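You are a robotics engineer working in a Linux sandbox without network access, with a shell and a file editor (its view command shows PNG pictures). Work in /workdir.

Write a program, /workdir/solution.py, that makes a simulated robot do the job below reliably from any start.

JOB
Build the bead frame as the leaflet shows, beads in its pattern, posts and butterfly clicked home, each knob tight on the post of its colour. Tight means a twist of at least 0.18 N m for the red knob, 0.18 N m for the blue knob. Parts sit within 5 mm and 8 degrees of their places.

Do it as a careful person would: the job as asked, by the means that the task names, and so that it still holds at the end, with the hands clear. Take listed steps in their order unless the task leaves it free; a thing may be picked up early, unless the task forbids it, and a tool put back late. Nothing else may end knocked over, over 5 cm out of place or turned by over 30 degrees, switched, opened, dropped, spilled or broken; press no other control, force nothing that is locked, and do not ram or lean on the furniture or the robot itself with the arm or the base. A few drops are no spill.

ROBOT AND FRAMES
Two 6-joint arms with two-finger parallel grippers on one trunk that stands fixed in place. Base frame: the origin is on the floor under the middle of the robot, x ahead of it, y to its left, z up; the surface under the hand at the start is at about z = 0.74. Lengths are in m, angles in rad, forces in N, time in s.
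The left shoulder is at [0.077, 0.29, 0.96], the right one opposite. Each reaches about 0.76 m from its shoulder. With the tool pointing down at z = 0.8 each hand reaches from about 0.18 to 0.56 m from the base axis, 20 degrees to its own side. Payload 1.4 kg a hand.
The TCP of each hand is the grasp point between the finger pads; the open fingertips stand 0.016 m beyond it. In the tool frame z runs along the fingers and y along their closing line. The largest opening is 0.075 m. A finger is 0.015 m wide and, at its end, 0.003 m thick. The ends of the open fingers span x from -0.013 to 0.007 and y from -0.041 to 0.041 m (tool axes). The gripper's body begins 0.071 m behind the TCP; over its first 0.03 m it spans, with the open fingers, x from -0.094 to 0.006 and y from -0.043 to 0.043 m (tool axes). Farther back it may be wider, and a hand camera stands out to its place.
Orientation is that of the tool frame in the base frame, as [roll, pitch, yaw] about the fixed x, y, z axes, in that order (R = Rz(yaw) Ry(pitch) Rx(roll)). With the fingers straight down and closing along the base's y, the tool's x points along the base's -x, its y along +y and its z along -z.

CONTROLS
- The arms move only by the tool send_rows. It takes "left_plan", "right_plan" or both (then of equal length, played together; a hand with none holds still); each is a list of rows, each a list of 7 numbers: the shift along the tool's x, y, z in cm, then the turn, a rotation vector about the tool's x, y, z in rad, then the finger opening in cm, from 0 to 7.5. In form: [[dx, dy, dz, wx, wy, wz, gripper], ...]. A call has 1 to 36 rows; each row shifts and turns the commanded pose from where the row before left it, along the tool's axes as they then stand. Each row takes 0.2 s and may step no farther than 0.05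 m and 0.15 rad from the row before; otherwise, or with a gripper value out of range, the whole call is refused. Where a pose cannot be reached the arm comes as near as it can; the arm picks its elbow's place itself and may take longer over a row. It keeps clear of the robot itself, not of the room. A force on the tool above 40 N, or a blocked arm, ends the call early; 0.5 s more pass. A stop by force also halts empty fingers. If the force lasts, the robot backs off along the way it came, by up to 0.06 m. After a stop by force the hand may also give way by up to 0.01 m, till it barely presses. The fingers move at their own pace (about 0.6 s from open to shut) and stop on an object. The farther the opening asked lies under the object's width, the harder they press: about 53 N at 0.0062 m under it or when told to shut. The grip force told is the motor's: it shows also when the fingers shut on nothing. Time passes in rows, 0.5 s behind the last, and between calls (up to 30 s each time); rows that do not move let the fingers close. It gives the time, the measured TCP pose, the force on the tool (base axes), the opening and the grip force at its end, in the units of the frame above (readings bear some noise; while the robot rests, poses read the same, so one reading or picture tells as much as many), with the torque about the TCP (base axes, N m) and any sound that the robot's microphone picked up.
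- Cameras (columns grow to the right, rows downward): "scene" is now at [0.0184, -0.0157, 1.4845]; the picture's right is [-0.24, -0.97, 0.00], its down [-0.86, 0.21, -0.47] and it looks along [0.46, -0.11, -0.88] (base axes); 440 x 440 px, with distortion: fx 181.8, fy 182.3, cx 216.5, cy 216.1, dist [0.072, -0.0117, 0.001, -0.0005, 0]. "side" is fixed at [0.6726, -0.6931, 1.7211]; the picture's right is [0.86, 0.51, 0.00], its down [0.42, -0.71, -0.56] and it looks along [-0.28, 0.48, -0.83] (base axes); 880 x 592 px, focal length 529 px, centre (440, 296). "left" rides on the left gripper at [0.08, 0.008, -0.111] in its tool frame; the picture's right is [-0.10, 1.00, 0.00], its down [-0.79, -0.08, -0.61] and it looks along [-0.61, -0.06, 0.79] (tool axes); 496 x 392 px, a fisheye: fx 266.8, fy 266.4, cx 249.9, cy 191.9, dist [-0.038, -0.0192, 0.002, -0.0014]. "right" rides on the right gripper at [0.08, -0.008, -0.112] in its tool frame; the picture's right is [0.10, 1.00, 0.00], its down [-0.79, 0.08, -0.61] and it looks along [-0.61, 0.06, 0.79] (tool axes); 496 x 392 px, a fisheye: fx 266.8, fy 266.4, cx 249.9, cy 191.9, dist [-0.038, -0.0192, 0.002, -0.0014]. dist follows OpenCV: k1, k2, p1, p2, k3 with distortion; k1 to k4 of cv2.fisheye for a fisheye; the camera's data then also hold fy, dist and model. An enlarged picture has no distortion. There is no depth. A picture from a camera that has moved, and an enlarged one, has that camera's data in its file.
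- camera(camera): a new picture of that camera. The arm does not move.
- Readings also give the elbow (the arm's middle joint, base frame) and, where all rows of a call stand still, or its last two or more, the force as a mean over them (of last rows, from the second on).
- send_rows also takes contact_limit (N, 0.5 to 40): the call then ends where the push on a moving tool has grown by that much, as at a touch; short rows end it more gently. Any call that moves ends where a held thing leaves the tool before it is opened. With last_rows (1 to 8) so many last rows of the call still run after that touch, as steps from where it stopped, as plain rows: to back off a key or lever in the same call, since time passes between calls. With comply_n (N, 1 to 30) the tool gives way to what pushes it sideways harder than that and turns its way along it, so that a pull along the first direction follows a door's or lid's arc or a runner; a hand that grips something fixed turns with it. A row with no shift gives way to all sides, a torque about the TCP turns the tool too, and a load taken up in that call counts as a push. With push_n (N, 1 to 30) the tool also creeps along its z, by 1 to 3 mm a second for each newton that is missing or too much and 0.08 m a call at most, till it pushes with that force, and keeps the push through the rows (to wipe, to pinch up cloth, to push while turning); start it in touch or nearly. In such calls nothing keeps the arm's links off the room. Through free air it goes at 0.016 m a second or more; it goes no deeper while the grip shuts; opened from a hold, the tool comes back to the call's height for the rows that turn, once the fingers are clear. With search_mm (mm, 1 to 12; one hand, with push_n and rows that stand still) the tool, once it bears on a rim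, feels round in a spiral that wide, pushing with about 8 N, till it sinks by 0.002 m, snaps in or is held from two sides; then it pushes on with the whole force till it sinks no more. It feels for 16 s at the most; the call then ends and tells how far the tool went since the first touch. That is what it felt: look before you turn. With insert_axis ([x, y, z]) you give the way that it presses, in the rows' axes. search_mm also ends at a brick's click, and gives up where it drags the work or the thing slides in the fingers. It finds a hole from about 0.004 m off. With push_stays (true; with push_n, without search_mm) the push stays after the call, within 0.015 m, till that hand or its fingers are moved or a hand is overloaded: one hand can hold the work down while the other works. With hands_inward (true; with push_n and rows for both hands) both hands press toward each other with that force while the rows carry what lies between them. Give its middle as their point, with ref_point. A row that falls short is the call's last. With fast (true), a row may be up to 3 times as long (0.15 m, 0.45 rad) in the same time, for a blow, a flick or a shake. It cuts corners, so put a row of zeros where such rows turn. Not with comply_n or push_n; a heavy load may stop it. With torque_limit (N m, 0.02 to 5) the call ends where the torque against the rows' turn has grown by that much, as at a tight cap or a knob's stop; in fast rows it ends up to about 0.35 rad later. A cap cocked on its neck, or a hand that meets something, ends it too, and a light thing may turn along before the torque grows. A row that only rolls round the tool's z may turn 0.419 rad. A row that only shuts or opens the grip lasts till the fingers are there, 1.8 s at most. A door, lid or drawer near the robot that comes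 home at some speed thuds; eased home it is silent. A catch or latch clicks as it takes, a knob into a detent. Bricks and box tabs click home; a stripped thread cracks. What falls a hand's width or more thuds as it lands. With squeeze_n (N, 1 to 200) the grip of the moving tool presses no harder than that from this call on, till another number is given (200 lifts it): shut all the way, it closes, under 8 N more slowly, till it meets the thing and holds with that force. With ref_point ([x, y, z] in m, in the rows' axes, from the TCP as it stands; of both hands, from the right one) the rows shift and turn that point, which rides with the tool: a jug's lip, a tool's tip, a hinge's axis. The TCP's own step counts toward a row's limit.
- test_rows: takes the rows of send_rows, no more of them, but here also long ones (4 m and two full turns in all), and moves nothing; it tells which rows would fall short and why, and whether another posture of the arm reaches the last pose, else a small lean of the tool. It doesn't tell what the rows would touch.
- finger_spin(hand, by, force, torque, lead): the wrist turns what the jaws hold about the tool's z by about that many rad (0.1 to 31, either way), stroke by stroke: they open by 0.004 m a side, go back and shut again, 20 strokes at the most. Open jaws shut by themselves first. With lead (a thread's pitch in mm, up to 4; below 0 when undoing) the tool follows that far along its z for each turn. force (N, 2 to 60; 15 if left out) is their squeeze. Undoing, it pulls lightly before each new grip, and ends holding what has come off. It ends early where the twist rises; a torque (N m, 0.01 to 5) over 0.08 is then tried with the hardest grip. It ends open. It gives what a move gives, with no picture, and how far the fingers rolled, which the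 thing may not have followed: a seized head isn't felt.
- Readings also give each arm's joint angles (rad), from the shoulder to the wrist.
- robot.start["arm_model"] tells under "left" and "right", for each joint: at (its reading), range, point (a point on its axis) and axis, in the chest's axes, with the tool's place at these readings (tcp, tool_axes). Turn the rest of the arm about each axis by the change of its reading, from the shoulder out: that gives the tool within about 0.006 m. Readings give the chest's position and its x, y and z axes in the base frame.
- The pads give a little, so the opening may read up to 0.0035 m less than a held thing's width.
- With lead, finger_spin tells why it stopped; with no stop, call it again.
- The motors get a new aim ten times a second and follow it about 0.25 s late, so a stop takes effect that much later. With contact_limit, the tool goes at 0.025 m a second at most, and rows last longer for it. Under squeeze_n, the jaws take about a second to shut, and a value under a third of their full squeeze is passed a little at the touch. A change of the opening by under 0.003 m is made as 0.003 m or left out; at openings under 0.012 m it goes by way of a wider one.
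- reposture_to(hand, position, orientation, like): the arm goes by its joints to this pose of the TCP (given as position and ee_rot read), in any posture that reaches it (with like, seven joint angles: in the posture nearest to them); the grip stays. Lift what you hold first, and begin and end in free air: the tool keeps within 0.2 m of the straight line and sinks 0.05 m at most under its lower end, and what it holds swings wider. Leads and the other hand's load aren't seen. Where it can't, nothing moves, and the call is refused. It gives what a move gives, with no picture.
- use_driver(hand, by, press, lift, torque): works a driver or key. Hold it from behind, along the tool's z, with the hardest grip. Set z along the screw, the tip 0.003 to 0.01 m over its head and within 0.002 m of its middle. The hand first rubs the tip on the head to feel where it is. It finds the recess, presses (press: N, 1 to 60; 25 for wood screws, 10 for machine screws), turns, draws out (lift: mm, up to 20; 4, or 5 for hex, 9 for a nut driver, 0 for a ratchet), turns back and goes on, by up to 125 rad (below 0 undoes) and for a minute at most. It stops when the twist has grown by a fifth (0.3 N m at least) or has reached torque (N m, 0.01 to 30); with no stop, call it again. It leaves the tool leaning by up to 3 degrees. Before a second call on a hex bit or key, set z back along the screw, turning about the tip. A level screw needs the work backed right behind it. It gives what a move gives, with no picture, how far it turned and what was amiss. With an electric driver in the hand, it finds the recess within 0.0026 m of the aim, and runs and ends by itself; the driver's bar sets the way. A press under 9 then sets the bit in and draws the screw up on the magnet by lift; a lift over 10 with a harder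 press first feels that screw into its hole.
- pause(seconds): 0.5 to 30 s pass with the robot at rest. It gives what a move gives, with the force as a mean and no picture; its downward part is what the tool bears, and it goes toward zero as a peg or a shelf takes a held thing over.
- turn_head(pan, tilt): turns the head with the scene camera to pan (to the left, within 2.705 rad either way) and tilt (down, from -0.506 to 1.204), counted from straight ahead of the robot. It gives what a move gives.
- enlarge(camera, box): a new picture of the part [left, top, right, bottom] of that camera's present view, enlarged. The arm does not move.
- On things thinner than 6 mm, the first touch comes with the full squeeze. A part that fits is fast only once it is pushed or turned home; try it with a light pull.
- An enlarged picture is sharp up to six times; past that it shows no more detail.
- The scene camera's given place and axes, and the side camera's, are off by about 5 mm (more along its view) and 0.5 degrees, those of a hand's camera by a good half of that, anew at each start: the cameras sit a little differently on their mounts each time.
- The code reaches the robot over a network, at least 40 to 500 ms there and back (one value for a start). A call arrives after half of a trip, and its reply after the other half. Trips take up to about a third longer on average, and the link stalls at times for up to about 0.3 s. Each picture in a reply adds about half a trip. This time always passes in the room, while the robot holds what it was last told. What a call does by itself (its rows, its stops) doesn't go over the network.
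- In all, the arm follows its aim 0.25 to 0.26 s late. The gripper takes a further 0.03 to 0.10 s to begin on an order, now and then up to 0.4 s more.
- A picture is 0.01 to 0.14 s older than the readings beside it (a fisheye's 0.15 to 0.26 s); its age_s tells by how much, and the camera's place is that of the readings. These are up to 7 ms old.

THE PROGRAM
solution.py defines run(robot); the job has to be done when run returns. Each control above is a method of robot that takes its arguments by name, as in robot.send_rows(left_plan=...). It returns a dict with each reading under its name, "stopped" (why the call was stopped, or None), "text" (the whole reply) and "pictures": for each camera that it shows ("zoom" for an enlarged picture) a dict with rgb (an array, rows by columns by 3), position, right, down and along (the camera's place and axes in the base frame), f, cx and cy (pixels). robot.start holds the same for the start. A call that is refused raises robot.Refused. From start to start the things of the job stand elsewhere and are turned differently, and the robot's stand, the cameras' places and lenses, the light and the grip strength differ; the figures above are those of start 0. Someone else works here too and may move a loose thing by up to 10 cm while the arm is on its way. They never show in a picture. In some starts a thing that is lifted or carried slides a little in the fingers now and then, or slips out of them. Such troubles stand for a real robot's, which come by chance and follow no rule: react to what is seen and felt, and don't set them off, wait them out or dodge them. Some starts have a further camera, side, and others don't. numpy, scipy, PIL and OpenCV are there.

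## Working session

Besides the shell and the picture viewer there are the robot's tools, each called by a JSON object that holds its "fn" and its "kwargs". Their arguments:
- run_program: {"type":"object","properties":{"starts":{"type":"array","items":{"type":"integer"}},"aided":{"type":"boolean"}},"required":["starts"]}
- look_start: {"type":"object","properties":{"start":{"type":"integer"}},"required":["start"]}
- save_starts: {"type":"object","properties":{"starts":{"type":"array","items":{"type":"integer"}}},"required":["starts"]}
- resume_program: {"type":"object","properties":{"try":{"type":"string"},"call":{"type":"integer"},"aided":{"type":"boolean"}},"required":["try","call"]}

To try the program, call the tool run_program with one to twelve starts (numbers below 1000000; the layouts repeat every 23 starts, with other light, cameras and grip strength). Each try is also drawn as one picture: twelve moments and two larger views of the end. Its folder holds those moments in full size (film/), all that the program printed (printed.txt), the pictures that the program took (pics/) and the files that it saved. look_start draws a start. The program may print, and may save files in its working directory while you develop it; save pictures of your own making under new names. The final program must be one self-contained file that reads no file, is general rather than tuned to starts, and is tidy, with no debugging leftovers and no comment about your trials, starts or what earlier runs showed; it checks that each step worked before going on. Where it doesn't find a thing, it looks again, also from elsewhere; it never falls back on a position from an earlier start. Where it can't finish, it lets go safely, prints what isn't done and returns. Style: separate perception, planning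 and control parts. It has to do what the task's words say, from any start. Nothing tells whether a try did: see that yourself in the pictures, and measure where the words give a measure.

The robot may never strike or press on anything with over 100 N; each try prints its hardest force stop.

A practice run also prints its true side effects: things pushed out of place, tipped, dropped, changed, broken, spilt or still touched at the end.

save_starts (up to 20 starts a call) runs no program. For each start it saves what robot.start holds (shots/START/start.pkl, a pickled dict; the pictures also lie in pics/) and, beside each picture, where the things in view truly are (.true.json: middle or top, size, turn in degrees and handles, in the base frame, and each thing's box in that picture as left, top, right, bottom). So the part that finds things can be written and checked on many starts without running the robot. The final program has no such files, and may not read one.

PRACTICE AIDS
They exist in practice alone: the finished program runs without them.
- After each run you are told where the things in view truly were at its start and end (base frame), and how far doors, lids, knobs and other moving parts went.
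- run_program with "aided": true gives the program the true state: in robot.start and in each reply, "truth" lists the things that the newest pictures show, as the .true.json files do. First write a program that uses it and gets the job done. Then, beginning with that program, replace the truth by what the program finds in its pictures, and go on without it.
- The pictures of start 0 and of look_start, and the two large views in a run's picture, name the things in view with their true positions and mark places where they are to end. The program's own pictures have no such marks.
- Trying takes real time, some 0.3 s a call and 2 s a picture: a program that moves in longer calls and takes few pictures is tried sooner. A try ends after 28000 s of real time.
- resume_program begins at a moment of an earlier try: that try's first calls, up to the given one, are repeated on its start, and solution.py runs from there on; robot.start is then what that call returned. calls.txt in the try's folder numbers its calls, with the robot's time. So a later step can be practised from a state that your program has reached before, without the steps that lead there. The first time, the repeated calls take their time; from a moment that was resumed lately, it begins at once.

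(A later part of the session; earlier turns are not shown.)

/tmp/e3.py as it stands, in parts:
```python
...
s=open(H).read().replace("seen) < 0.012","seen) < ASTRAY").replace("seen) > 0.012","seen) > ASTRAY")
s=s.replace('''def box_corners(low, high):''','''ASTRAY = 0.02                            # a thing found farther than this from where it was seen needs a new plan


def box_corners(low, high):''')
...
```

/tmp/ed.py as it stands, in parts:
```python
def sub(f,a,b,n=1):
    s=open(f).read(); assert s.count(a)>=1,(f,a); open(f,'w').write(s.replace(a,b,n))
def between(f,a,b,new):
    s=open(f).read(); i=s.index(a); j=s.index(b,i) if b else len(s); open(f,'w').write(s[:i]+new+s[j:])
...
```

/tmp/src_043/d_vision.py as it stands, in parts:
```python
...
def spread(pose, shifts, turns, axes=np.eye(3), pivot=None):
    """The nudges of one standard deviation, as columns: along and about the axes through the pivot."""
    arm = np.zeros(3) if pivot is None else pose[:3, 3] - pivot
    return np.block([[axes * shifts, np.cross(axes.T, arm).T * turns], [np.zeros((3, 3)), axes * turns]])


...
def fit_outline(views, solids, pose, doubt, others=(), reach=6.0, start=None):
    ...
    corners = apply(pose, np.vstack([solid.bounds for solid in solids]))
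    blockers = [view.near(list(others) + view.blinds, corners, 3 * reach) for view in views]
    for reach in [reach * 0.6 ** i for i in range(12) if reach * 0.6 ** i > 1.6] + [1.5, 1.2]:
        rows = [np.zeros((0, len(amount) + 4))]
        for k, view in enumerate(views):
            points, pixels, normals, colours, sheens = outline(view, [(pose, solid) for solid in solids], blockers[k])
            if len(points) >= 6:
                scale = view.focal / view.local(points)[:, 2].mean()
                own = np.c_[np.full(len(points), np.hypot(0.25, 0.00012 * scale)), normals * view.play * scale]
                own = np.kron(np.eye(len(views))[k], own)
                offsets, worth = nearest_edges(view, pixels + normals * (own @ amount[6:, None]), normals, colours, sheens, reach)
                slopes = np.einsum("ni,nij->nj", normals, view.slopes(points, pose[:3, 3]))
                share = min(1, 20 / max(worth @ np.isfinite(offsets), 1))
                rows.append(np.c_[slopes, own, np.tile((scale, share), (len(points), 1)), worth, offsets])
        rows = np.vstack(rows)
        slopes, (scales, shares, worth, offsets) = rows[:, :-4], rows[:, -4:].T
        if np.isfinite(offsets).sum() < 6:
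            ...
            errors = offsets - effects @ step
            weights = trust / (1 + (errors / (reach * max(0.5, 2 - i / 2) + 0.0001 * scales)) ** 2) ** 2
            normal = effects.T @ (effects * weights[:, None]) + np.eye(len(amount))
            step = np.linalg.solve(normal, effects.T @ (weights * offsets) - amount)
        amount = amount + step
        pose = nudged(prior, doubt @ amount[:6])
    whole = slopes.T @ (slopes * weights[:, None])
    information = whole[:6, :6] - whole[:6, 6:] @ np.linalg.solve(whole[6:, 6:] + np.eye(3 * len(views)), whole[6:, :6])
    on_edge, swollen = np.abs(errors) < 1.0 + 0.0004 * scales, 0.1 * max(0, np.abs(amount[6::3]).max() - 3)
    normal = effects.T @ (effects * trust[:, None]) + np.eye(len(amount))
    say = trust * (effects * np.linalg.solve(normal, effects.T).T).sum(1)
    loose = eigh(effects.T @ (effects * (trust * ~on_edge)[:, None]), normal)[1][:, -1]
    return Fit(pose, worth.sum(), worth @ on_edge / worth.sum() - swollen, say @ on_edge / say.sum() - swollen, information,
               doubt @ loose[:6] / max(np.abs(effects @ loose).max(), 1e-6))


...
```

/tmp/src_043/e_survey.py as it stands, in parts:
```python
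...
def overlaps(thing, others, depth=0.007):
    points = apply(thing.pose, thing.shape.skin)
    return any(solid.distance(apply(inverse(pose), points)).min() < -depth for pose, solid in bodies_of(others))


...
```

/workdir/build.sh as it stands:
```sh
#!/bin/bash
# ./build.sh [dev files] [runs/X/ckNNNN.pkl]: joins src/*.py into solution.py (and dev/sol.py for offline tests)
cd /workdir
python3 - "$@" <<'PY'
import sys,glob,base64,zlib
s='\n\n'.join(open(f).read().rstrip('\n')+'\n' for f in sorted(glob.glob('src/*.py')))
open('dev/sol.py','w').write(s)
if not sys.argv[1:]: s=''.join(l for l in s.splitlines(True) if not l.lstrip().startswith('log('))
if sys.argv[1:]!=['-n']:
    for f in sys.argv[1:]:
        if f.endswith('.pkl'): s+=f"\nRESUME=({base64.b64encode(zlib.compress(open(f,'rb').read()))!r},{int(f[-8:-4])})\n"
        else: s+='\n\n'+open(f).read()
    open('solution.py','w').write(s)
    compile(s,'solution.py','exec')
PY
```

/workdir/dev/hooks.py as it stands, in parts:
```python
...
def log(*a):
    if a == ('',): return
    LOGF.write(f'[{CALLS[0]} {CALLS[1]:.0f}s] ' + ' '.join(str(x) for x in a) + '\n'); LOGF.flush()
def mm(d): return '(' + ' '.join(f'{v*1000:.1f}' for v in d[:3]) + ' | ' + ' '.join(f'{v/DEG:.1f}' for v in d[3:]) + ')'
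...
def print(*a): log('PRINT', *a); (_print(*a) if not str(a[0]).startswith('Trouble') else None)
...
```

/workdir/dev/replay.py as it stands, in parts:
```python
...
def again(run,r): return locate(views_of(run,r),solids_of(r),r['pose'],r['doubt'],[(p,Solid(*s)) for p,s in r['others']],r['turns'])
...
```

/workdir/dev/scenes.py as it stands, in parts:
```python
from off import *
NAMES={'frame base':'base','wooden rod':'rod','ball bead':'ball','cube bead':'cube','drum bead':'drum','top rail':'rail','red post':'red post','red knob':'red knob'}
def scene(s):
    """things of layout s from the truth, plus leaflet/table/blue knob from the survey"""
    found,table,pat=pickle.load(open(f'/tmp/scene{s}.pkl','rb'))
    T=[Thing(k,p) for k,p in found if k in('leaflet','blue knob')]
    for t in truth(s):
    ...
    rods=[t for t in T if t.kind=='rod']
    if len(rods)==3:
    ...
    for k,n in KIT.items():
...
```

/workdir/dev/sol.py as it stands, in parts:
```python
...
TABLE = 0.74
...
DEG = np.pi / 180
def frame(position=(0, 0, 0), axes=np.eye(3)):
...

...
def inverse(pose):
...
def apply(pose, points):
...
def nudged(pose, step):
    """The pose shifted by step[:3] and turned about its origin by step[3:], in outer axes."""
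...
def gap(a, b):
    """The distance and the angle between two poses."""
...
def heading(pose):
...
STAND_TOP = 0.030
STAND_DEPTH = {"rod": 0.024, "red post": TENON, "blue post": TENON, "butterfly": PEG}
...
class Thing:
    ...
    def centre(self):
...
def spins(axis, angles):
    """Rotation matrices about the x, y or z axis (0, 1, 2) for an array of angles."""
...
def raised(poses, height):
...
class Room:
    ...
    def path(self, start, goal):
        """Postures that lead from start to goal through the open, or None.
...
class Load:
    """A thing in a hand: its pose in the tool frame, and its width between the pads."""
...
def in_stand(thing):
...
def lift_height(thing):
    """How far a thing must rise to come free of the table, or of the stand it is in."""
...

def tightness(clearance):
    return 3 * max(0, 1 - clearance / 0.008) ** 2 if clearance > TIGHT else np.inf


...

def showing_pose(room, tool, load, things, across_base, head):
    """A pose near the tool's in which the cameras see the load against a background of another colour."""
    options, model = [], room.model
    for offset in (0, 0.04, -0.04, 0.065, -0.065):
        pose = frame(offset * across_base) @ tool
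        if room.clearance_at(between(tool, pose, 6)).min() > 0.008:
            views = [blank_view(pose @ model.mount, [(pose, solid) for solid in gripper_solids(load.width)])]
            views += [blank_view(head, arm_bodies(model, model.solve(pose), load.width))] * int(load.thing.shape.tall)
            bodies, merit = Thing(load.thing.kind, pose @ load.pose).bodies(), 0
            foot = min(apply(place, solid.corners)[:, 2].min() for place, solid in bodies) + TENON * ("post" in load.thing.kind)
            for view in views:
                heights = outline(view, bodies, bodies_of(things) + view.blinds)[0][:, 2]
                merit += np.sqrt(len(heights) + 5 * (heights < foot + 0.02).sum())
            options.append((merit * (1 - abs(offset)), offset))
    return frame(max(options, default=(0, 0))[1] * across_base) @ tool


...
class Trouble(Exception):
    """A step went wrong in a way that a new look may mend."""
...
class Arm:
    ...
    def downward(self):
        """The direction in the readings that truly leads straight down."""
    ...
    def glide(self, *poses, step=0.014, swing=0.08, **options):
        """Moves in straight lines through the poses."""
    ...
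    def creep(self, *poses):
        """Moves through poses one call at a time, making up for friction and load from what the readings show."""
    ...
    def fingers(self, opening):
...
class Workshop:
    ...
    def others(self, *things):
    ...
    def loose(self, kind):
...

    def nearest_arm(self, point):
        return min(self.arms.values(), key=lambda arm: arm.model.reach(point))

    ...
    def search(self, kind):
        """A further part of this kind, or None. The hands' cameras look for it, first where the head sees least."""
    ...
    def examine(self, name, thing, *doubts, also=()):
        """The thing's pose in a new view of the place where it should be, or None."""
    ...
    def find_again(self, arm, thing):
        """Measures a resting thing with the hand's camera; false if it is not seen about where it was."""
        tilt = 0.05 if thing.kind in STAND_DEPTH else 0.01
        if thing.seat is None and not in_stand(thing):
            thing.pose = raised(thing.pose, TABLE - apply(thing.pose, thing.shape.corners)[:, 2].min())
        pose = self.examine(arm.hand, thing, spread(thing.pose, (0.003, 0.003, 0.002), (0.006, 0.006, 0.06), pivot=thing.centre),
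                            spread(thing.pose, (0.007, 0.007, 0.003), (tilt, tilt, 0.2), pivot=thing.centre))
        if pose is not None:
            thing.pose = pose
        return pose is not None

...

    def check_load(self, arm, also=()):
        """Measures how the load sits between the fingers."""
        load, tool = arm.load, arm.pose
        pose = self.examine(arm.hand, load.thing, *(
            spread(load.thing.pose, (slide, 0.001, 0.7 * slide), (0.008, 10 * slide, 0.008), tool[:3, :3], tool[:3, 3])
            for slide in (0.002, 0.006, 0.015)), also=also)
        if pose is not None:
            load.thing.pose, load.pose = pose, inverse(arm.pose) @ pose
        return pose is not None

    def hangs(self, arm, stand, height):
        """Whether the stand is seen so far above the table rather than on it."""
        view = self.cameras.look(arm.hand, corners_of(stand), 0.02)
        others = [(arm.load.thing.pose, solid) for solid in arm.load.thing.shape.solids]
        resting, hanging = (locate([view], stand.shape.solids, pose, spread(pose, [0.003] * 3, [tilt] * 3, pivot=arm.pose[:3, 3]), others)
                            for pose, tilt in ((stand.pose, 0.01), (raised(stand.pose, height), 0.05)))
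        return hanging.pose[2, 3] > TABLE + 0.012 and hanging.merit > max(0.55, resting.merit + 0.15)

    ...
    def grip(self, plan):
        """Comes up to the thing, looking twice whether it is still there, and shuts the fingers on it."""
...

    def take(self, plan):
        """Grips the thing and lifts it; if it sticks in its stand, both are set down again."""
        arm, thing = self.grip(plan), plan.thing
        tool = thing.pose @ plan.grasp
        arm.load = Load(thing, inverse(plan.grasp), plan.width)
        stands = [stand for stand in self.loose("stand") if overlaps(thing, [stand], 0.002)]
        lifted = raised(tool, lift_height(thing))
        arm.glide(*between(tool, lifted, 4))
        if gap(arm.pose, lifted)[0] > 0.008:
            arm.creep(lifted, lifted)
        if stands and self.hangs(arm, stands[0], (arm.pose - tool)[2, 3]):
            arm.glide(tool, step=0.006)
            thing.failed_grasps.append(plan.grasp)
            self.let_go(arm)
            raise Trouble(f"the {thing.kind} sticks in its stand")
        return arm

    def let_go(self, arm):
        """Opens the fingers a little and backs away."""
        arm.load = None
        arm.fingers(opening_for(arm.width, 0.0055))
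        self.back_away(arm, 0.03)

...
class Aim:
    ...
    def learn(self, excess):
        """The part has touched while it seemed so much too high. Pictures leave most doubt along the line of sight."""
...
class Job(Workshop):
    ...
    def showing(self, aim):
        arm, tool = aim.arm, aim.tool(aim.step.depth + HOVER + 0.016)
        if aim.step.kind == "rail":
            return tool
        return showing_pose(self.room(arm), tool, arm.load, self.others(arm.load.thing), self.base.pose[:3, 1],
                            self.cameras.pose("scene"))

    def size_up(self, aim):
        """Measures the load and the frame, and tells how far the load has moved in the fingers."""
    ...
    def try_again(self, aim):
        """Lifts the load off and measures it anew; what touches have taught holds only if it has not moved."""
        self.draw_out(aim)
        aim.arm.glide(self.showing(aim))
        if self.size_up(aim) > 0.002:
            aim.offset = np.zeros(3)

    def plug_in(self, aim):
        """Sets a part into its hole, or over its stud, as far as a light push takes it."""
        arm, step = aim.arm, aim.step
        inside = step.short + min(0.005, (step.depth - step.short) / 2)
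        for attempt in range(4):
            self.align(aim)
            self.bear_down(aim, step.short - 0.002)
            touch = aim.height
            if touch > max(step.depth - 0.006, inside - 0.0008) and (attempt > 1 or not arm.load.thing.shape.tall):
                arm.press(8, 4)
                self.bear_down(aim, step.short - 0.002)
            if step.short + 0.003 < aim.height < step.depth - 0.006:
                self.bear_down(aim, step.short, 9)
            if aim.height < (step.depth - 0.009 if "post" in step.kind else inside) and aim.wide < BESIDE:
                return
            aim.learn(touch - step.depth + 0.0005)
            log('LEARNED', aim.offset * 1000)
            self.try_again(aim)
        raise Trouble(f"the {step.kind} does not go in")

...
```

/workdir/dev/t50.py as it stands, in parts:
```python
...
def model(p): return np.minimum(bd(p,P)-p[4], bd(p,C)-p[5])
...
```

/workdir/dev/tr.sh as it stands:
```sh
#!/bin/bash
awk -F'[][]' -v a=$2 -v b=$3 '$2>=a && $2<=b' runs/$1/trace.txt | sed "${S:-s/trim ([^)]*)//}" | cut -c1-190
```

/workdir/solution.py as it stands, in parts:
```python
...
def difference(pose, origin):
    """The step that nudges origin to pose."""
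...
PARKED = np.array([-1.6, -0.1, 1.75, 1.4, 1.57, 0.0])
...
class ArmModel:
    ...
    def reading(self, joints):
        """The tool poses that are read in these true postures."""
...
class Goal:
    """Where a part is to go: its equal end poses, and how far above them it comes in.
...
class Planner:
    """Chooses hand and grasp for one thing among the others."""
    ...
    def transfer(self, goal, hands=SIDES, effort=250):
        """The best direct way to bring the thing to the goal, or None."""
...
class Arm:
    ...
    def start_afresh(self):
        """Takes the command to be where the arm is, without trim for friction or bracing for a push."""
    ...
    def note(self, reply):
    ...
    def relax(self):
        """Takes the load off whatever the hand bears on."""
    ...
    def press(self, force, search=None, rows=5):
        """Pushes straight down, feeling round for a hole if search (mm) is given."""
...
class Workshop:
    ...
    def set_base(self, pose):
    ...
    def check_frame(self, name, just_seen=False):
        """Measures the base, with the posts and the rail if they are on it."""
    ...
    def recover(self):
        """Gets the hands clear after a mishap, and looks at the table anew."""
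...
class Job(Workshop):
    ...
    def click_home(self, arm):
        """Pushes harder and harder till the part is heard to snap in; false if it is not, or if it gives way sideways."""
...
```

```bash
cd /workdir/dev && cat > /tmp/e2.py <<'EOF'
from ed import *
sub(D, 'np.hypot(0.25, 0.00012 * scale)', 'np.hypot(0.25, 0.00022 * scale)')
sub(D, '0.1 * max(0, np.abs(amount[6::3]).max() - 3)', '0.17 * max(0, np.abs(amount[6::3]).max() - 2.2)')
sub(H, '''        if thing.seat is None and not in_stand(thing):
            thing.pose = raised(thing.pose, TABLE - apply(thing.pose, thing.shape.corners)[:, 2].min())
''', '''        if thing.seat is None:
            foot = apply(thing.pose, thing.shape.corners)[:, 2].min()
            floors = [TABLE + STAND_TOP - STAND_DEPTH[thing.kind]] if in_stand(thing) else []
            floors += [] if self.stands_of(thing) and floors else [TABLE]
            thing.pose = raised(thing.pose, min((floor - foot for floor in floors), key=abs))
''')
sub(H, '''    def nearest_arm(self, point):''', '''    def stands_of(self, thing):
        return [stand for stand in self.loose("stand") if in_stand(thing) and overlaps(thing, [stand], 0.002)]

    def nearest_arm(self, point):''')
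between(H, '    def check_load(self', '    def hangs(', '''    def check_load(self, arm, also=()):
        """Measures how the load sits between the fingers. It may have swung about the pads, or slid, mostly downward."""
        load, tool = arm.load, arm.pose
        axes = tool[:3, :3] @ spins(1, np.arctan2(-tool[2, 0], -tool[2, 2]))
        pose = self.examine(arm.hand, load.thing, *(
            spread(load.thing.pose, (aside, 0.001, down), (0.008, swing, 0.008), axes, tool[:3, 3]) for aside, down, swing in (
                (0.0015, 0.0015, 0.02), (0.0015, 0.002, 0.15), (0.003, 0.010, 0.05), (0.010, 0.015, 0.2))), also=also)
        if pose is not None:
            load.thing.pose, load.pose = pose, inverse(arm.pose) @ pose
        return pose is not None

''')
between(H, '    def take(self', '    def let_go(', '''    def take(self, plan):
        """Grips the thing and lifts it clear; if it sticks in its stand, both are set down again."""
        arm, thing = self.grip(plan), plan.thing
        tool, stands, middle = thing.pose @ plan.grasp, self.stands_of(thing), thing.centre
        lifted = raised(tool, lift_height(thing))
        way = wriggle(tool, thing) if in_stand(thing) else between(tool, lifted, 4)[:-1]
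        arm.load = Load(thing, inverse(plan.grasp), plan.width)
        arm.glide(*way, lifted)
        if gap(arm.pose, lifted)[0] > 0.008:
            arm.creep(lifted, lifted)
        if stands and self.hangs(arm, stands[0], (arm.pose - tool)[2, 3]):
            arm.glide(tool, step=0.006)
            thing.failed_grasps.append(plan.grasp)
            self.let_go(arm)
            raise Trouble(f"the {thing.kind} sticks in its stand")
        if stands and self.check_load(arm) and (slid := (arm.pose - tool)[2, 3] - (thing.centre - middle)[2]) > 0.004:
            log('SLID', slid)
            arm.glide(raised(lifted, slid))
        return arm

''')
sub(P, '''def tightness(clearance):''', '''def wriggle(tool, thing):
    """Tool poses that draw a part slowly out of its stand, rocking it about its foot so that it does not wedge."""
    foot = frame(thing.centre - Z * (thing.shape.centre[2] - STAND_DEPTH[thing.kind] / 2))
    heights = np.arange(0.0013, STAND_DEPTH[thing.kind] + 0.005, 0.0013)
    return [nudged(foot, np.array([0, 0, height, 0.018 * np.sin(1.1 * i), 0.018 * np.cos(1.1 * i), 0])) @ inverse(foot) @ tool
            for i, height in enumerate(heights)]


def tightness(clearance):''')
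sub(J, '''        aim.arm.glide(self.showing(aim))
        if self.size_up(aim) > 0.002:
            aim.offset = np.zeros(3)
''', '''        aim.arm.glide(self.showing(aim))
        grasp = inverse(aim.arm.load.pose)
        self.size_up(aim)
        if gap(grasp, inverse(aim.arm.load.pose))[0] > 0.003:
            aim.offset = np.zeros(3)
''')
sub(J, 'holds only if it has not moved."""', 'holds only if it has not slid."""')
sub(J, 'if step.short + 0.003 < aim.height < step.depth - 0.006:', 'if step.short + 0.003 < aim.height < step.depth - 0.006 and aim.wide < 0.005:')
sub(J, 'aim.learn(touch - step.depth + 0.0005)', 'aim.learn(touch - step.depth + (0.002 if arm.load.thing.shape.tall else 0.0005))')
sub(P, '''    for offset in (0, 0.04, -0.04, 0.065, -0.065):
        pose = frame(offset * across_base) @ tool
''', '''    for along, across in itertools.product((0, 0.05, -0.05)[:1 + 2 * ("post" in load.thing.kind)], (0, 0.04, -0.04, 0.065, -0.065)):
        pose = frame(base[:3, :2] @ (along, across)) @ tool
''')
sub(P, '''            options.append((merit * (1 - abs(offset)), offset))
    return frame(max(options, default=(0, 0))[1] * across_base) @ tool''', '''            options.append((merit * (1 - np.hypot(along, across)), pose))
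    return max(options, key=lambda option: option[0], default=(0, tool))[1]''')
sub(P, 'def showing_pose(room, tool, load, things, across_base, head):', 'def showing_pose(room, tool, load, things, base, head):')
sub(J, '''self.others(arm.load.thing), self.base.pose[:3, 1],
                            self.cameras.pose("scene"))''', '''self.others(arm.load.thing), self.base.pose, self.cameras.pose("scene"))''')
EOF
PYTHONPATH=.:$PYTHONPATH python3 /tmp/e2.py && cd .. && ./build.sh -n && sed -n 345,362p src/d_vision.py && cat dev/t42.py && grep -n "def overlaps" -A8 src/e_survey.py
```

```text
            return best
    for start in [nudged(best.pose, best.loose * 2 * reach * k) for k in (1, -1, 2, -2, 3, -3) if best.support > 0.4]:
        if best.merit < 0.88 and np.linalg.norm(np.linalg.solve(doubt, difference(start, prior))) < 4:
            fit = fit_outline(views, solids, prior, doubt, others, reach, start)
            best = fit if fit.merit > best.merit + 0.03 else best
    return best


def colour_match(view, thing, others=()):
    """The share of the thing's visible face that has its colour, and the share of it that is visible."""
    right = visible = total = 0
    blockers = view.near(list(others) + view.blinds, apply(thing.pose, thing.shape.corners), 2)
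    for solid in thing.shape.solids:
        if solid.colour:
            blend = np.random.default_rng(0).dirichlet(np.full(8, 0.6), 300) @ solid.bounds
            points = apply(thing.pose, blend[solid.distance(blend) < -0.001])
            own = [(thing.pose, other) for other in thing.shape.solids if other.colour != solid.colour]
            pixels = view.pixels(points)
import glob,re,sys,numpy as np
kind=sys.argv[1];rows=[]
def v(l): return np.array([float(x) for x in re.search(r'\((.*?)\|',l).group(1).split()])
for f in sorted(glob.glob('/workdir/runs/04[0-9]_start*/log.txt')):
    for blk in re.split(r'BUILD ',open(f).read())[1:]:
        L=blk.split('\n')
        if kind not in L[0] or 'hover' not in blk or ' take ' not in blk or '  bear' not in blk: continue
        h=next(i for i,l in enumerate(L) if 'hover' in l);m=next(i for i,l in enumerate(L) if '  miss' in l)
        isk=lambda l:re.search(r'(fit|refine) \w* ?'+kind,l)
        pick=sum((v(l) for l in L[:h] if isk(l)),np.zeros(3));hand=sum((v(l) for l in L[h:m] if isk(l) and kind+' 1' in l),np.zeros(3));both=sum((v(l) for l in L[h:m] if isk(l)),np.zeros(3))
        bz=[float(l.split()[-1]) for l in L[h:] if 'refine base' in l and ' z ' in l]
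        b=[i for i,l in enumerate(L) if '  bear' in l];first=[i for i in b if not any('LEARNED' in l for l in L[:i])]
        nb=sum('refine base' in l for l in L[h:b[0]])
        end=v(L[first[-1]])[2];t=v(L[b[0]])[2]
        err=end if end<5 else t-(23 if kind=='rod' else 22)
        rows.append((pick[2],hand[2],both[2],(bz[nb-1]-.74)*1000 if nb else 0,err,end>5))
        print(f.split('/')[-2],*[f'{x:5.1f}' for x in rows[-1]])
R=np.array(rows);ok=R[:,5]==0
print(R[ok].mean(0).round(2),R[ok].std(0).round(2));print(np.corrcoef(R[:,:5].T)[4].round(2))
print(np.linalg.lstsq(np.c_[R[:,[0,2,3]],np.ones(len(R))],R[:,4],rcond=None)[0])
117:def overlaps(thing, others, depth=0.007):
118-    points = apply(thing.pose, thing.shape.skin)
119-    return any(solid.distance(apply(inverse(pose), points)).min() < -depth for pose, solid in bodies_of(others))
120-
121-
122-def find_kind(view, kind, count, known, table, fallen=False, least=0.5):
123-    """Up to count things of this kind in the view, other than the known ones; with fallen, in any rest."""
124-    shape, others, rated = SHAPES[kind], bodies_of(known), []
125-    rests = [rest for rest in shape.rests if fallen or lean(rest) == 0 and kind not in STAND_DEPTH]
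```

```bash
cd /workdir && (cd dev && PYTHONPATH=.:$PYTHONPATH OMP_NUM_THREADS=1 nohup python3 mock.py -r > /tmp/mock1.txt 2>&1 &) ; sed -n '/plan.*red post/,$p' runs/043_start146/log.txt | grep -v "  fit\|refine\|head view\|miss" | head -42 | cut -c1-210; grep -n "^\[6[3-6][0-9]\]" runs/043_start146/trace.txt | sed -n '1,30p' | cut -d: -f2 | awk '{print}' | cut -c1-170 | sed 's/trim ([^)]*)//' | tail -24
```

```text
[605 810s]   plan right red post [ 0.448 -0.649  0.842] slant 30 cost 0.5 to [ 0.339 -0.206  0.761]
[605 810s] take right
[621 830s] hover right red post
[644 855s]   bear (0.3 -1.1 1.3 | 0.0 0.0 0.0)
[645 856s]   bear (-0.0 -1.3 0.5 | 0.0 0.0 0.0)
[647 859s]   click 9 (0.0 -0.4 -0.8 | -0.1 0.1 -0.1)
[649 863s]   click 13 (-0.1 -0.8 -1.2 | -0.3 0.1 -0.1)
[651 866s]   click 17 (-0.2 -0.8 -1.5 | -0.5 0.1 -0.1)
[653 869s]   click 21 (-1.5 -1.1 -2.1 | -0.5 -0.3 -0.1)
[655 872s]   click 25 (-2.6 -0.9 -4.9 | -0.9 0.3 -0.1)
[657 875s]   click 30 (-3.7 -1.2 -6.7 | -1.1 0.6 -0.1)
[662 883s] press_home red post
[666 889s] PRINT Trouble: the red post is not where it was seen.
[666 889s] recover
[667 891s] look_again
[676 895s] BUILD 12 red post
[676 895s] reclaim red post
[684 895s] press_home red post
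[698 953s]   click 9 (-0.8 1.1 -1.0 | 0.1 -0.0 0.1)
[700 956s]   click 13 (-1.1 0.9 -1.4 | 0.1 -0.1 -0.0)
[702 959s]   click 17 (-0.9 0.6 -1.7 | 0.1 0.1 -0.1)
[704 962s]   click 21 (-1.0 1.0 -2.2 | 0.0 0.3 -0.1)
[706 966s]   click 25 (-1.2 0.1 -2.6 | 0.0 0.2 -0.2)
[708 969s]   click 30 (-3.4 -0.4 -6.6 | -0.1 0.8 -0.2)
[712 975s] PRINT Trouble: the red post has not clicked home.
[712 975s] recover
[713 976s] look_again
[722 984s] BUILD 12 red post
[722 984s] reclaim red post
[730 984s] search 
[757 1092s] press_home red post
[761 1102s] PRINT Trouble: the red post is not where it was seen.
[761 1102s] recover
[762 1104s] look_again
[771 1108s] BUILD 12 red post
[771 1108s] reclaim red post
[779 1108s] press_home red post
[793 1157s]   click 9 (-0.8 -0.3 -1.0 | -0.1 0.0 -0.0)
[795 1160s]   click 13 (-0.4 -0.7 -1.2 | -0.2 0.3 -0.1)
[797 1163s]   click 17 (-1.6 -0.8 -2.0 | -0.1 0.1 0.2)
[799 1166s]   click 21 (-3.2 -1.5 -4.1 | -0.4 0.6 0.1)
[801 1169s]   click 25 (-5.6 -1.6 -7.6 | -0.6 0.8 0.3)
[640] right at [ 0.3377 -0.2059  0.932 ] read-cmd (-1.0 -1.4 1.6 | -0.9 0.0 0.1)  F [0.1, -0.5, 0.8] M [-0.06, 0.01, -0.03] w 0.0255  
[644] right at [ 0.3379 -0.2066  0.9023] read-cmd (-0.8 -2.1 -28.1 | -1.0 0.0 -0.1)  F [-1.2, 0.0, 0.3] M [-0.03, 0.04, -0.05] w 0.0255
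[645] right at [ 0.3376 -0.2068  0.9015] read-cmd (-1.1 -2.3 -0.8 | -1.0 0.0 -0.1)  F [3.5, -0.5, 5.6] M [-0.16, 0.04, 0.03] w 0.0255 PU
[646] right at [ 0.3375 -0.207   0.9007] read-cmd (-1.2 -2.5 -0.8 | -1.1 0.1 -0.1)  F [-3.1, -1.1, 8.5] M [-0.11, 0.01, 0.05] w 0.0255  
[647] right at [ 0.3376 -0.2072  0.9007] read-cmd (-1.1 -2.7 -0.8 | -1.1 0.1 -0.2)  F [-1.1, -1.5, 8.4] M [-0.13, 0.05, 0.02] w 0.0255 P
[648] right at [ 0.3375 -0.2076  0.9003] read-cmd (-1.2 -3.1 -0.4 | -1.3 0.1 -0.2)  F [0.5, -0.3, 13.1] M [-0.08, 0.08, 0.04] w 0.0255  
[649] right at [ 0.3375 -0.2076  0.9003] read-cmd (-1.2 -3.1 -0.4 | -1.3 0.1 -0.2)  F [-0.2, 0.2, 12.8] M [-0.07, 0.08, 0.05] w 0.0255 P
[650] right at [ 0.3375 -0.2077  0.8999] read-cmd (-1.2 -3.2 -0.4 | -1.5 0.2 -0.2)  F [2.4, -2.0, 16.6] M [-0.01, 0.07, 0.07] w 0.0255  
[651] right at [ 0.3374 -0.2076  0.8999] read-cmd (-1.3 -3.1 -0.4 | -1.5 0.2 -0.2)  F [0.3, -2.5, 17.3] M [-0.03, 0.09, 0.05] w 0.0255 P
[652] right at [ 0.3362 -0.2079  0.8992] read-cmd (-2.5 -3.4 -0.7 | -1.5 -0.2 -0.2)  F [0.8, -3.1, 22.4] M [0.05, 0.18, 0.08] w 0.0255  
[653] right at [ 0.3361 -0.2078  0.8993] read-cmd (-2.6 -3.3 -0.6 | -1.5 -0.2 -0.2)  F [0.4, -3.0, 20.7] M [0.02, 0.12, 0.08] w 0.0255 P
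[654] right at [ 0.3356 -0.2077  0.8987] read-cmd (-3.1 -3.2 -0.6 | -1.8 -0.1 -0.2)  F [-0.4, -1.9, 21.7] M [0.07, 0.1, 0.12] w 0.0255  
[655] right at [ 0.3349 -0.2076  0.8965] read-cmd (-3.8 -3.1 -2.8 | -1.9 0.4 -0.2)  F [-0.4, -2.0, 23.5] M [0.01, 0.06, 0.09] w 0.0255 P
[656] right at [ 0.3341 -0.2079  0.895 ] read-cmd (-4.6 -3.4 -1.5 | -2.1 0.8 -0.1)  F [-1.5, -1.9, 25.3] M [0.15, 0.04, 0.06] w 0.0255  
[657] right at [ 0.3338 -0.2079  0.8946] read-cmd (-4.9 -3.4 -1.9 | -2.1 0.7 -0.2)  F [-0.9, -1.8, 30.6] M [0.06, 0.11, 0.11] w 0.0255 P
[658] right at [ 0.3366 -0.2036  0.9005] read-cmd (-2.1 0.9 5.9 | -0.6 -0.1 -0.0)  F [1.7, -3.8, 17.1] M [-0.36, 0.29, 0.16] w 0.0255  
[659] right at [ 0.3374 -0.2036  0.9015] read-cmd (-1.3 0.9 6.9 | -0.6 -0.2 -0.1)  F [-1.4, -2.3, 1.2] M [0.07, -0.02, -0.03] w 0.0255 P
[660] right at [ 0.3367 -0.203   0.9015] read-cmd (-0.7 0.6 0.0 | -0.4 0.0 -0.1)  F [4.2, -5.2, 2.2] M [0.26, 0.07, 0.07] w 0.0255  
[661] right at [ 0.3357 -0.2011  0.9015] read-cmd (-1.7 2.5 0.0 | -0.5 0.2 0.1)  F [-0.6, -0.9, 0.5] M [-0.05, 0.03, 0.03] w 0.0365  
[662] right at [ 0.3329 -0.2348  0.9632] read-cmd (-2.4 2.7 -0.8 | -0.3 -0.0 -0.2)  F [0.8, 1.5, -3.0] M [-0.01, -0.03, 0.0] w 0.0365  
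[663] right at [ 0.3332 -0.2346  0.9641] read-cmd (-2.1 2.9 0.1 | -0.4 -0.0 0.1)  F [-2.2, 1.2, -1.8] M [0.02, -0.02, -0.06] w 0.0445  
[664] right at [ 0.3393 -0.2005  0.973 ] read-cmd (-1.5 1.9 -0.1 | 0.3 0.0 -0.1)  F [-1.7, 0.1, 1.0] M [0.02, 0.08, -0.05] w 0.0445  
[667] right at [ 0.3392 -0.1994  0.973 ] read-cmd (-0.7 0.6 0.1 | -0.0 0.0 0.1)  F [-0.2, -0.3, 0.6] M [0.04, 0.05, 0.01] w 0.0445  
[668] right at [ 0.0625 -0.5313  1.0243] read-cmd (0.2 -1.0 -1.4 | 0.0 -0.1 -0.4)  F [1.0, -4.1, 1.8] M [-0.03, 0.0, -0.02] w 0.0445  
```

```bash
cd /workdir && ls runs/043_start146/ck* | tail -2; sed -n '/^662\b/p;/^661\b/p;/^663\b/p' runs/043_start146/calls.txt | cut -c1-150; head -3 runs/043_start146/calls.txt | cut -c1-150; cat > dev/exp52.py <<'EOF'
def patch(s):
    arm = s.arms['right']; arm.note(s.robot.start); arm.start_afresh(); arm.opening = 0.037; s.arms['left'].reading = s.arms['left'].command = s.arms['left'].model.reading(PARKED.copy())
    step = s.steps[s.done]; post = s.loose('red post')[0]; post.seat = step.seat; s.set_base(s.base.pose); step.part = post
    def truth(tag):
        T = s.robot.camera(camera='scene')['truth']; log('TRUTH', tag, [(t['name'], t['centre'], t['yaw'], t['tilt']) for t in T if t['name'] in ('red post', 'frame base')])
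    try:
        truth('start'); s.recover(); s.check_frame('scene')
        plan = Planner(s.models, post, s.others(post)).transfer(Goal([post.pose], 0.04)); arm = s.grip(plan); tool = arm.pose; truth('gripped')
        for h in (0.005, 0.010):
            r = arm.glide(raised(tool, h), step=0.002); log('pull', h, mm(difference(arm.pose, tool)), r['right_ft_force']); truth('pulled')
        for k in range(2):
            arm.press(5, rows=10); arm.press(5); log('down', mm(difference(arm.pose, tool))); truth('down')
            if s.click_home(arm): log('CLICKED'); break
            truth('pushed'); arm.relax(); arm.glide(raised(arm.pose, 0.018), step=0.003); truth('out')
        truth('end'); arm.relax(); s.let_go(arm)
    except Trouble as t: log('trouble', t)
    s.done = len(s.steps)
EOF
./build.sh dev/hooks.py dev/exp52.py runs/043_start146/$(ls runs/043_start146 | grep '^ck' | tail -1); sed -i 's/^RESUME=(\(.*\),[0-9]*)$/RESUME=(\1,662)/' solution.py; tail -c 30 solution.py
```

```text
runs/043_start146/ck0567.pkl
runs/043_start146/ck0605.pkl
661 881.0 s send_rows
662 883.0 s send_rows
663 884.3 s send_rows
1 4.0 s send_rows
2 8.0 s send_rows
3 9.6 s turn_head
LsrM1+pExz6rUmf8H9/GGR9',662)
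```

{"fn": "resume_program", "kwargs": {"try": "043_start146", "call": 662, "aided": true}}

```text
start 146: the program ran to its end; ended at 1006 s after 76 calls; force stops 0; side effects: none; picture: runs/046_start146/film.png
truly, at the start (base frame, m): frame base middle [0.299, -0.36, 0.762], turned 93.0 degrees; wooden rod middle [0.466, 0.005, 0.827], turned -176.0 degrees; wooden rod middle [0.471, -0.059, 0.827], turned -176.0 degrees; wooden rod middle [0.475, -0.124, 0.827], turned -176.0 degrees; ball bead middle [0.26, -0.123, 0.757], turned -52.0 degrees; ball bead middle [0.513, -0.278, 0.757], turned 117.0 degrees; ball bead middle [0.337, 0.171, 0.757], turned 170.0 degrees; cube bead middle [0.328, -0.105, 0.757], turned 174.0 degrees; cube bead middle [0.659, -0.036, 0.757], turned 119.0 degrees; cube bead middle [0.39, -0.101, 0.757], turned 32.0 degrees; drum bead middle [0.372, 0.0, 0.757], turned 141.0 degrees; drum bead middle [0.673, 0.053, 0.757], turned 166.0 degrees; drum bead middle [0.239, 0.104, 0.757], turned -49.0 degrees; top rail middle [0.24, -0.727, 0.754], turned 104.0 degrees; red post middle [0.448, -0.649, 0.843], turned -83.0 degrees; red knob middle [0.528, -0.4, 0.75], turned 86.0 degrees
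truly, at the end (base frame, m): frame base middle [0.341, -0.342, 0.762], turned 90.0 degrees; wooden rod middle [0.342, -0.406, 0.842], turned 146.0 degrees; wooden rod middle [0.341, -0.343, 0.842], turned 149.0 degrees; wooden rod middle [0.341, -0.278, 0.842], turned 175.0 degrees; ball bead middle [0.341, -0.343, 0.836], turned -178.0 degrees; ball bead middle [0.343, -0.406, 0.871], turned 112.0 degrees; ball bead middle [0.34, -0.278, 0.801], turned -22.0 degrees; cube bead middle [0.341, -0.407, 0.836], turned 89.0 degrees; cube bead middle [0.34, -0.278, 0.871], turned 90.0 degrees; cube bead middle [0.341, -0.342, 0.801], turned 89.0 degrees; drum bead middle [0.341, -0.278, 0.836], turned 78.0 degrees; drum bead middle [0.341, -0.344, 0.871], turned 62.0 degrees; drum bead middle [0.341, -0.407, 0.801], turned 148.0 degrees; top rail middle [0.24, -0.727, 0.754], turned 104.0 degrees; red post middle [0.341, -0.207, 0.857], turned 90.0 degrees; red knob middle [0.528, -0.4, 0.75], turned 86.0 degrees
The bead frame is built.
```

```bash
cd /workdir; cat runs/046_*/log.txt | grep -v "  fit\|refine" | cut -c1-220; cat /tmp/mock1.txt | cut -c1-250
```

```text
[663 0s]     truth red post [0.341, -0.207, 0.857] yaw 90.0 tilt 0
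[663 0s]     truth wooden rod [0.342, -0.406, 0.842] yaw 146.0 tilt 1
[663 0s]     truth wooden rod [0.341, -0.342, 0.842] yaw 149.0 tilt 1
[663 0s]     truth wooden rod [0.341, -0.278, 0.842] yaw 176.0 tilt 0
[663 0s]     truth top rail [0.24, -0.727, 0.754] yaw 104.0 tilt 0
[663 0s]     truth ball bead [0.341, -0.343, 0.836] yaw -178.0 tilt 0
[663 0s]     truth ball bead [0.343, -0.405, 0.871] yaw 112.0 tilt 0
[663 0s]     truth ball bead [0.34, -0.278, 0.801] yaw -22.0 tilt 0
[663 0s]     truth drum bead [0.34, -0.278, 0.836] yaw 78.0 tilt 0
[663 0s]     truth drum bead [0.341, -0.343, 0.871] yaw 62.0 tilt 0
[663 0s]     truth drum bead [0.341, -0.407, 0.801] yaw 148.0 tilt 0
[663 0s]     truth frame base [0.341, -0.342, 0.762] yaw 90.0 tilt 0
[663 0s]     truth cube bead [0.341, -0.407, 0.836] yaw 89.0 tilt 0
[663 0s]     truth cube bead [0.339, -0.278, 0.871] yaw 90.0 tilt 0
[663 0s]     truth cube bead [0.341, -0.342, 0.801] yaw 89.0 tilt 0
[663 0s]     truth red knob [0.528, -0.4, 0.75] yaw 86.0 tilt 0
[663 0s] TRUTH start [('frame base', [0.341, -0.342, 0.762], 90.0, 0), ('red post', [0.341, -0.207, 0.857], 90.0, 0)]
[663 0s] recover
[664 884s] look_again
[673 891s]   gone [] new [('rail', [0.241, -0.725, 0.754], 0, np.float64(0.55))] missing [] base [ 0.3407 -0.3402] -90.0
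[685 926s]   gripping (0.3 0.5 -0.1 | -0.3 -0.1 0.1)
[687 927s] TRUTH gripped [('frame base', [0.341, -0.342, 0.762], 90.0, 0), ('red post', [0.341, -0.207, 0.858], 90.0, 0)]
[688 929s] pull 0.005 (0.4 -0.7 3.1 | -0.1 0.1 -0.2) [-2.5, 0.1, -2.1]
[689 929s] TRUTH pulled [('frame base', [0.341, -0.342, 0.762], 90.0, 0), ('red post', [0.342, -0.207, 0.86], 90.0, 1)]
[690 931s]     truth red post [0.342, -0.206, 0.867] yaw 90.0 tilt 1
[690 931s] pull 0.01 (0.5 -0.4 9.8 | -0.1 0.1 -0.1) [4.9, 2.6, -0.6]
[691 931s] TRUTH pulled [('frame base', [0.341, -0.342, 0.762], 90.0, 0), ('red post', [0.342, -0.206, 0.867], 90.0, 1)]
[693 936s] down (-0.2 -0.6 -0.2 | 0.0 -0.0 -0.1)
[694 936s] TRUTH down [('frame base', [0.341, -0.342, 0.762], 90.0, 0), ('red post', [0.341, -0.207, 0.858], 90.0, 0)]
[696 939s]   click 9 (-0.6 1.5 -0.3 | 0.0 -0.0 0.2)
[698 943s]   click 13 (-0.3 0.5 -0.8 | 0.2 -0.1 -0.1)
[700 946s]   click 17 (-0.4 1.3 -1.3 | -0.1 0.3 0.0)
[702 949s]   click 21 (-0.8 1.5 -1.7 | 0.0 0.2 0.1)
[704 952s]   click 25 (-1.1 0.3 -2.2 | 0.2 -0.0 0.0)
[706 955s]   click 30 (-2.7 -0.3 -4.7 | 0.0 0.5 0.0)
[709 959s] TRUTH pushed [('frame base', [0.341, -0.342, 0.762], 90.0, 0), ('red post', [0.341, -0.207, 0.858], 90.0, 0)]
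[711 962s]     truth red post [0.342, -0.208, 0.872] yaw 90.0 tilt 1
[712 962s] TRUTH out [('frame base', [0.341, -0.342, 0.762], 90.0, 0), ('red post', [0.342, -0.208, 0.872], 90.0, 1)]
[714 968s] down (0.9 -2.9 -0.1 | 0.8 0.1 -0.5)
[715 968s] TRUTH down [('frame base', [0.341, -0.342, 0.762], 90.0, 0), ('red post', [0.342, -0.208, 0.858], 90.0, 1)]
[717 971s]   click 9 (-0.3 0.7 -0.5 | 0.2 0.2 0.1)
[719 974s]   click 13 (-0.5 1.0 -0.9 | 0.2 0.2 0.1)
[721 978s]   click 17 (-1.0 0.9 -1.3 | 0.1 0.1 0.1)
[723 981s]   click 21 (-1.5 1.1 -1.7 | 0.1 -0.1 0.1)
[725 984s]   click 25 (-1.6 0.8 -2.1 | 0.2 0.2 0.0)
[727 987s]   click 30 (-3.5 0.4 -6.4 | -0.0 1.0 0.2)
[730 991s] TRUTH pushed [('frame base', [0.341, -0.342, 0.762], 90.0, 0), ('red post', [0.342, -0.208, 0.858], 90.0, 1)]
[733 994s] TRUTH out [('frame base', [0.341, -0.342, 0.762], 90.0, 0), ('red post', [0.342, -0.209, 0.873], 90.0, 1)]
[734 994s] TRUTH end [('frame base', [0.341, -0.342, 0.762], 90.0, 0), ('red post', [0.342, -0.209, 0.873], 90.0, 1)]
[737 999s] empty_hand
[738 1006s] PRINT The bead frame is built.
[738 1006s] real 122 cpu 21
0 OK [3, 3] site(0.28,0.01,-90) moves 5 [] 62s
1 OK [9, 8] site(0.34,0.02,90) moves 5 ['DRAG drum r0.699', '(blind base sight)'] 57s
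2 OK [-4, 10] site(0.38,-0.31,-90) moves 3 [] 55s
3 OK [-15, -23] site(0.34,0.29,90) moves 10 ['(blind blue post find_again)'] 41s
4 OK [0, 21] site(0.33,-0.01,90) moves 5 ['(blind rod find_again)'] 34s
5 OK [10, 0] site(0.33,0.01,-90) moves 5 [] 38s
6 OK [3, 3] site(0.33,-0.05,-90) moves 4 [] 34s
7 FAILED at red knob [3, 8] site(0.35,-0.34,-105) moves 5 ['(blind rod check_load)', 'DRAG red knob r0.192 x6', '!no red knob is within reach. x6'] 71s
8 OK [4, -2] site(0.33,-0.34,90) moves 3 [] 42s
9 OK [-10, 8] site(0.34,0.01,-90) moves 6 ['DRAG cube r0.731'] 68s
```

```bash
cd /workdir && python3 - <<'EOF'
import glob,re
rows=[]
for f in sorted(glob.glob('/workdir/runs/03[5-9]_*/log.txt')+glob.glob('/workdir/runs/04[0-3]_*/log.txt')):
    s=int(re.search(r'start(\d+)',f)[1]); out=[]
    for blk in re.split(r'BUILD ',open(f).read())[1:]:
        L=blk.split('\n')
        if not re.search('post|butterfly',L[0]): continue
        sn=[l for l in L if 'snap' in l]; cl=[l for l in L if '  click' in l]
        if not cl and not sn: continue
        F=re.search(r'F \[(.*?)\]',sn[0])[1].replace(' ','') if sn else None
        p=re.search(r"push_n': (\d+)",sn[0]) if sn else None
        last=re.search(r'click (\d+)',cl[-1])[1] if cl else '-'
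        out.append(f"{L[0].split()[1][:4]}:{last if sn else 'NO'+last}{'' if p else 'b'}[{F.split(',')[2] if F else ''}]")
    if out: rows.append((s%23,s,' '.join(out)))
for r in sorted(rows): print(*r)
EOF
grep -h "snap" runs/043_start140/log.txt | head -2 | cut -c1-400
```

```text
0 138 red:13[13.9] blue:17[16.1]
1 24 red:13[13.8] blue:25b[-3.3] butt:21[20.5]
1 139 red:13[16.0] blue:17b[14.5] butt:17[17.0]
2 48 red:13b[12.7] blue:17[18.4]
2 71 red:17b[11.7] blue:17[16.7] butt:NO30b[] butt:NO17b[]
2 140 red:17b[15.3] blue:17[19.5] butt:21[20.3]
3 141 red:17[16.7] blue:17b[15.2] butt:21b[21.9]
4 119 red:17[14.5] blue:17b[12.4] butt:17[14.2]
5 74 red:17b[14.8] blue:17b[13.0]
5 120 red:17b[14.6] blue:17b[15.9] butt:21b[18.7]
7 76 red:17b[13.4] blue:21b[14.6]
7 145 red:17b[11.1] blue:17b[16.2]
8 77 red:17[16.9] blue:17b[11.9]
8 146 red:NO30b[] red:NO30b[] red:NO30b[] red:NO30b[] red:NO30b[]
9 32 red:17[16.2] blue:NO30b[]
9 101 red:17[16.6] blue:17b[12.4] butt:21[21.0]
9 124 red:17b[13.7]
9 147 red:13[15.6] blue:17b[14.1] butt:21b[18.0]
10 79 red:17b[12.4] blue:17b[15.3] butt:17[17.6]
10 148 red:17b[14.6] blue:17b[16.8]
11 80 red:17[18.1] blue:17b[16.8] butt:17b[17.9]
11 103 red:17b[17.2] blue:13[13.2] butt:21[20.7]
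11 126 red:17b[17.2] blue:17b[16.4] butt:17[14.4]
12 127 red:13b[15.8] blue:17b[17.1]
12 150 red:13b[11.7] blue:17[17.6] butt:17[18.5]
13 59 red:17b[14.3] blue:17b[13.4]
13 151 red:17[16.1] blue:17b[18.2] butt:17[15.7]
15 84 red:17b[13.8] blue:17b[14.3]
15 107 red:21b[18.7] blue:17[17.3] butt:17b[16.4]
15 130 red:17b[16.2] blue:17b[14.5]
15 153 blue:17[15.7] butt:17[19.6]
15 153 red:13[16.3]
17 132 red:17b[14.7] blue:17b[16.5] butt:21b[21.6]
20 66 red:17b[16.6] blue:13[8.9] butt:21b[18.5]
[717 983s]   call send_rows right {} F [-1.3, -0.9, 15.3] w 0.0254 heard: snap
[766 1042s]   call send_rows right {'push_n': 17} F [0.6, -0.4, 19.5] w 0.0254 heard: snap
```

```bash
cd /workdir && ls runs/043_start140 | grep -v "jpg\|^ck" | tr '\n' ' '; ls runs/043_start140/film | tr '\n' ' '; cat dev/ck.py | head -30; cat > dev/t53.py <<'EOF'
from ck import *
import re
for d in sorted(glob.glob('/workdir/runs/04[013]_*')):
    run=os.path.basename(d); cks=sorted(glob.glob(d+'/ck*.pkl'))
    try: W0=load(cks[0]); W=load(cks[-1])
    except Exception as e: print(run,'x',str(e)[:40]); continue
    out=[]
    for c in ('red','blue'):
        p0=next(t for t in W0.things if t.kind==c+' post'); p=next((t for t in W.things if t.kind==c+' post' and t.seat is not None),None)
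        r=next(t for t in W0.things if t.kind=='red post'); b=next(t for t in W0.things if t.kind=='blue post')
        true0=np.arctan2(*(b.centre-r.centre)[1::-1])
        if p: out.append(f"{c} {round((heading(p.seat)+true0-heading(p0.pose))/DEG/90)%4*90}")
    print(run,*out)
EOF
cd dev; PYTHONPATH=.:$PYTHONPATH OMP_NUM_THREADS=1 python3 t53.py
```

```text
calls.txt film film.png fits.pkl log.txt pics printed.txt solution.py trace.txt 00_0s.png 01_52s.png 02_117s.png 03_194s.png 04_314s.png 05_479s.png 06_661s.png 07_861s.png 08_1061s.png 09_1311s.png 10_1620s.png 11_1950s.png from off import *
import sol,io
class Spy: pass
def ck(f):
    class U(pickle.Unpickler):
        def persistent_load(s,k): return None if k=='robot' else getattr(sol,k[6:]) if k.startswith('class ') else SHAPES[k]
    w=U(open(f,'rb')).load()
    for m in w.models.values():
        if not hasattr(m,'shift'): m.set_errors(m.errors)
    return w
from PIL import Image
def pic(w,f,hand):
    p=json.load(open(f+'.json'));rgb=np.array(Image.open(f+'.png').convert('RGB'))
    rd=given_pose(p);bl=[]
    if hand!='scene':
        a=w.arms[hand];a.reading=rd@inverse(a.model.given_mount);rd=solve_joints(hand,a.reading);bl=[(a.pose,s) for s in gripper_solids(a.width)]
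        if a.load: a.load.thing.pose=a.pose@a.load.pose
    return View(rgb*w.cameras.gains[hand],p['f'],(p['cx']-.5,p['cy']-.5),w.cameras.calibration.camera_pose(hand,rd),bl)
def mm(d): return '(' + ' '.join(f'{v*1000:.1f}' for v in d[:3]) + ' | ' + ' '.join(f'{v/DEG:.1f}' for v in d[3:]) + ')'
def picfile(run,call):
    """the picture of this call number"""
    calls=[int(l.split()[0]) for l in open(f'/workdir/runs/{run}/calls.txt') if 'enlarge' in l]
    fs=sorted(glob.glob(f'/workdir/runs/{run}/pics/*_zoom.png'),key=lambda f:int(os.path.basename(f).split('_')[0]))
    return fs[calls[-len(fs):].index(call)][:-4]
def rawpic(run,call,name='scene'):
    """view of a call without calibration"""
    wb=white_balance(name,{'rgb':np.array(Image.open(f'/workdir/runs/{run}/pics/000_{name}.png').convert('RGB'))})
    f=picfile(run,call);p=json.load(open(f+'.json'))
    return View(np.array(Image.open(f+'.png').convert('RGB'))*wb,p['f'],(p['cx']-.5,p['cy']-.5),given_pose(p))
040_start116 x list index out of range
040_start119 x list index out of range
040_start120 x list index out of range
040_start124 x list index out of range
040_start126 x list index out of range
040_start127 x list index out of range
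040_start130 x list index out of range
040_start132 x list index out of range
041_start139 x list index out of range
041_start147 x list index out of range
041_start150 x list index out of range
041_start153 x list index out of range
043_start138 x list index out of range
043_start140 x list index out of range
043_start141 x list index out of range
043_start144 x list index out of range
043_start145 x list index out of range
043_start146 x list index out of range
043_start148 x list index out of range
043_start151 x list index out of range
```

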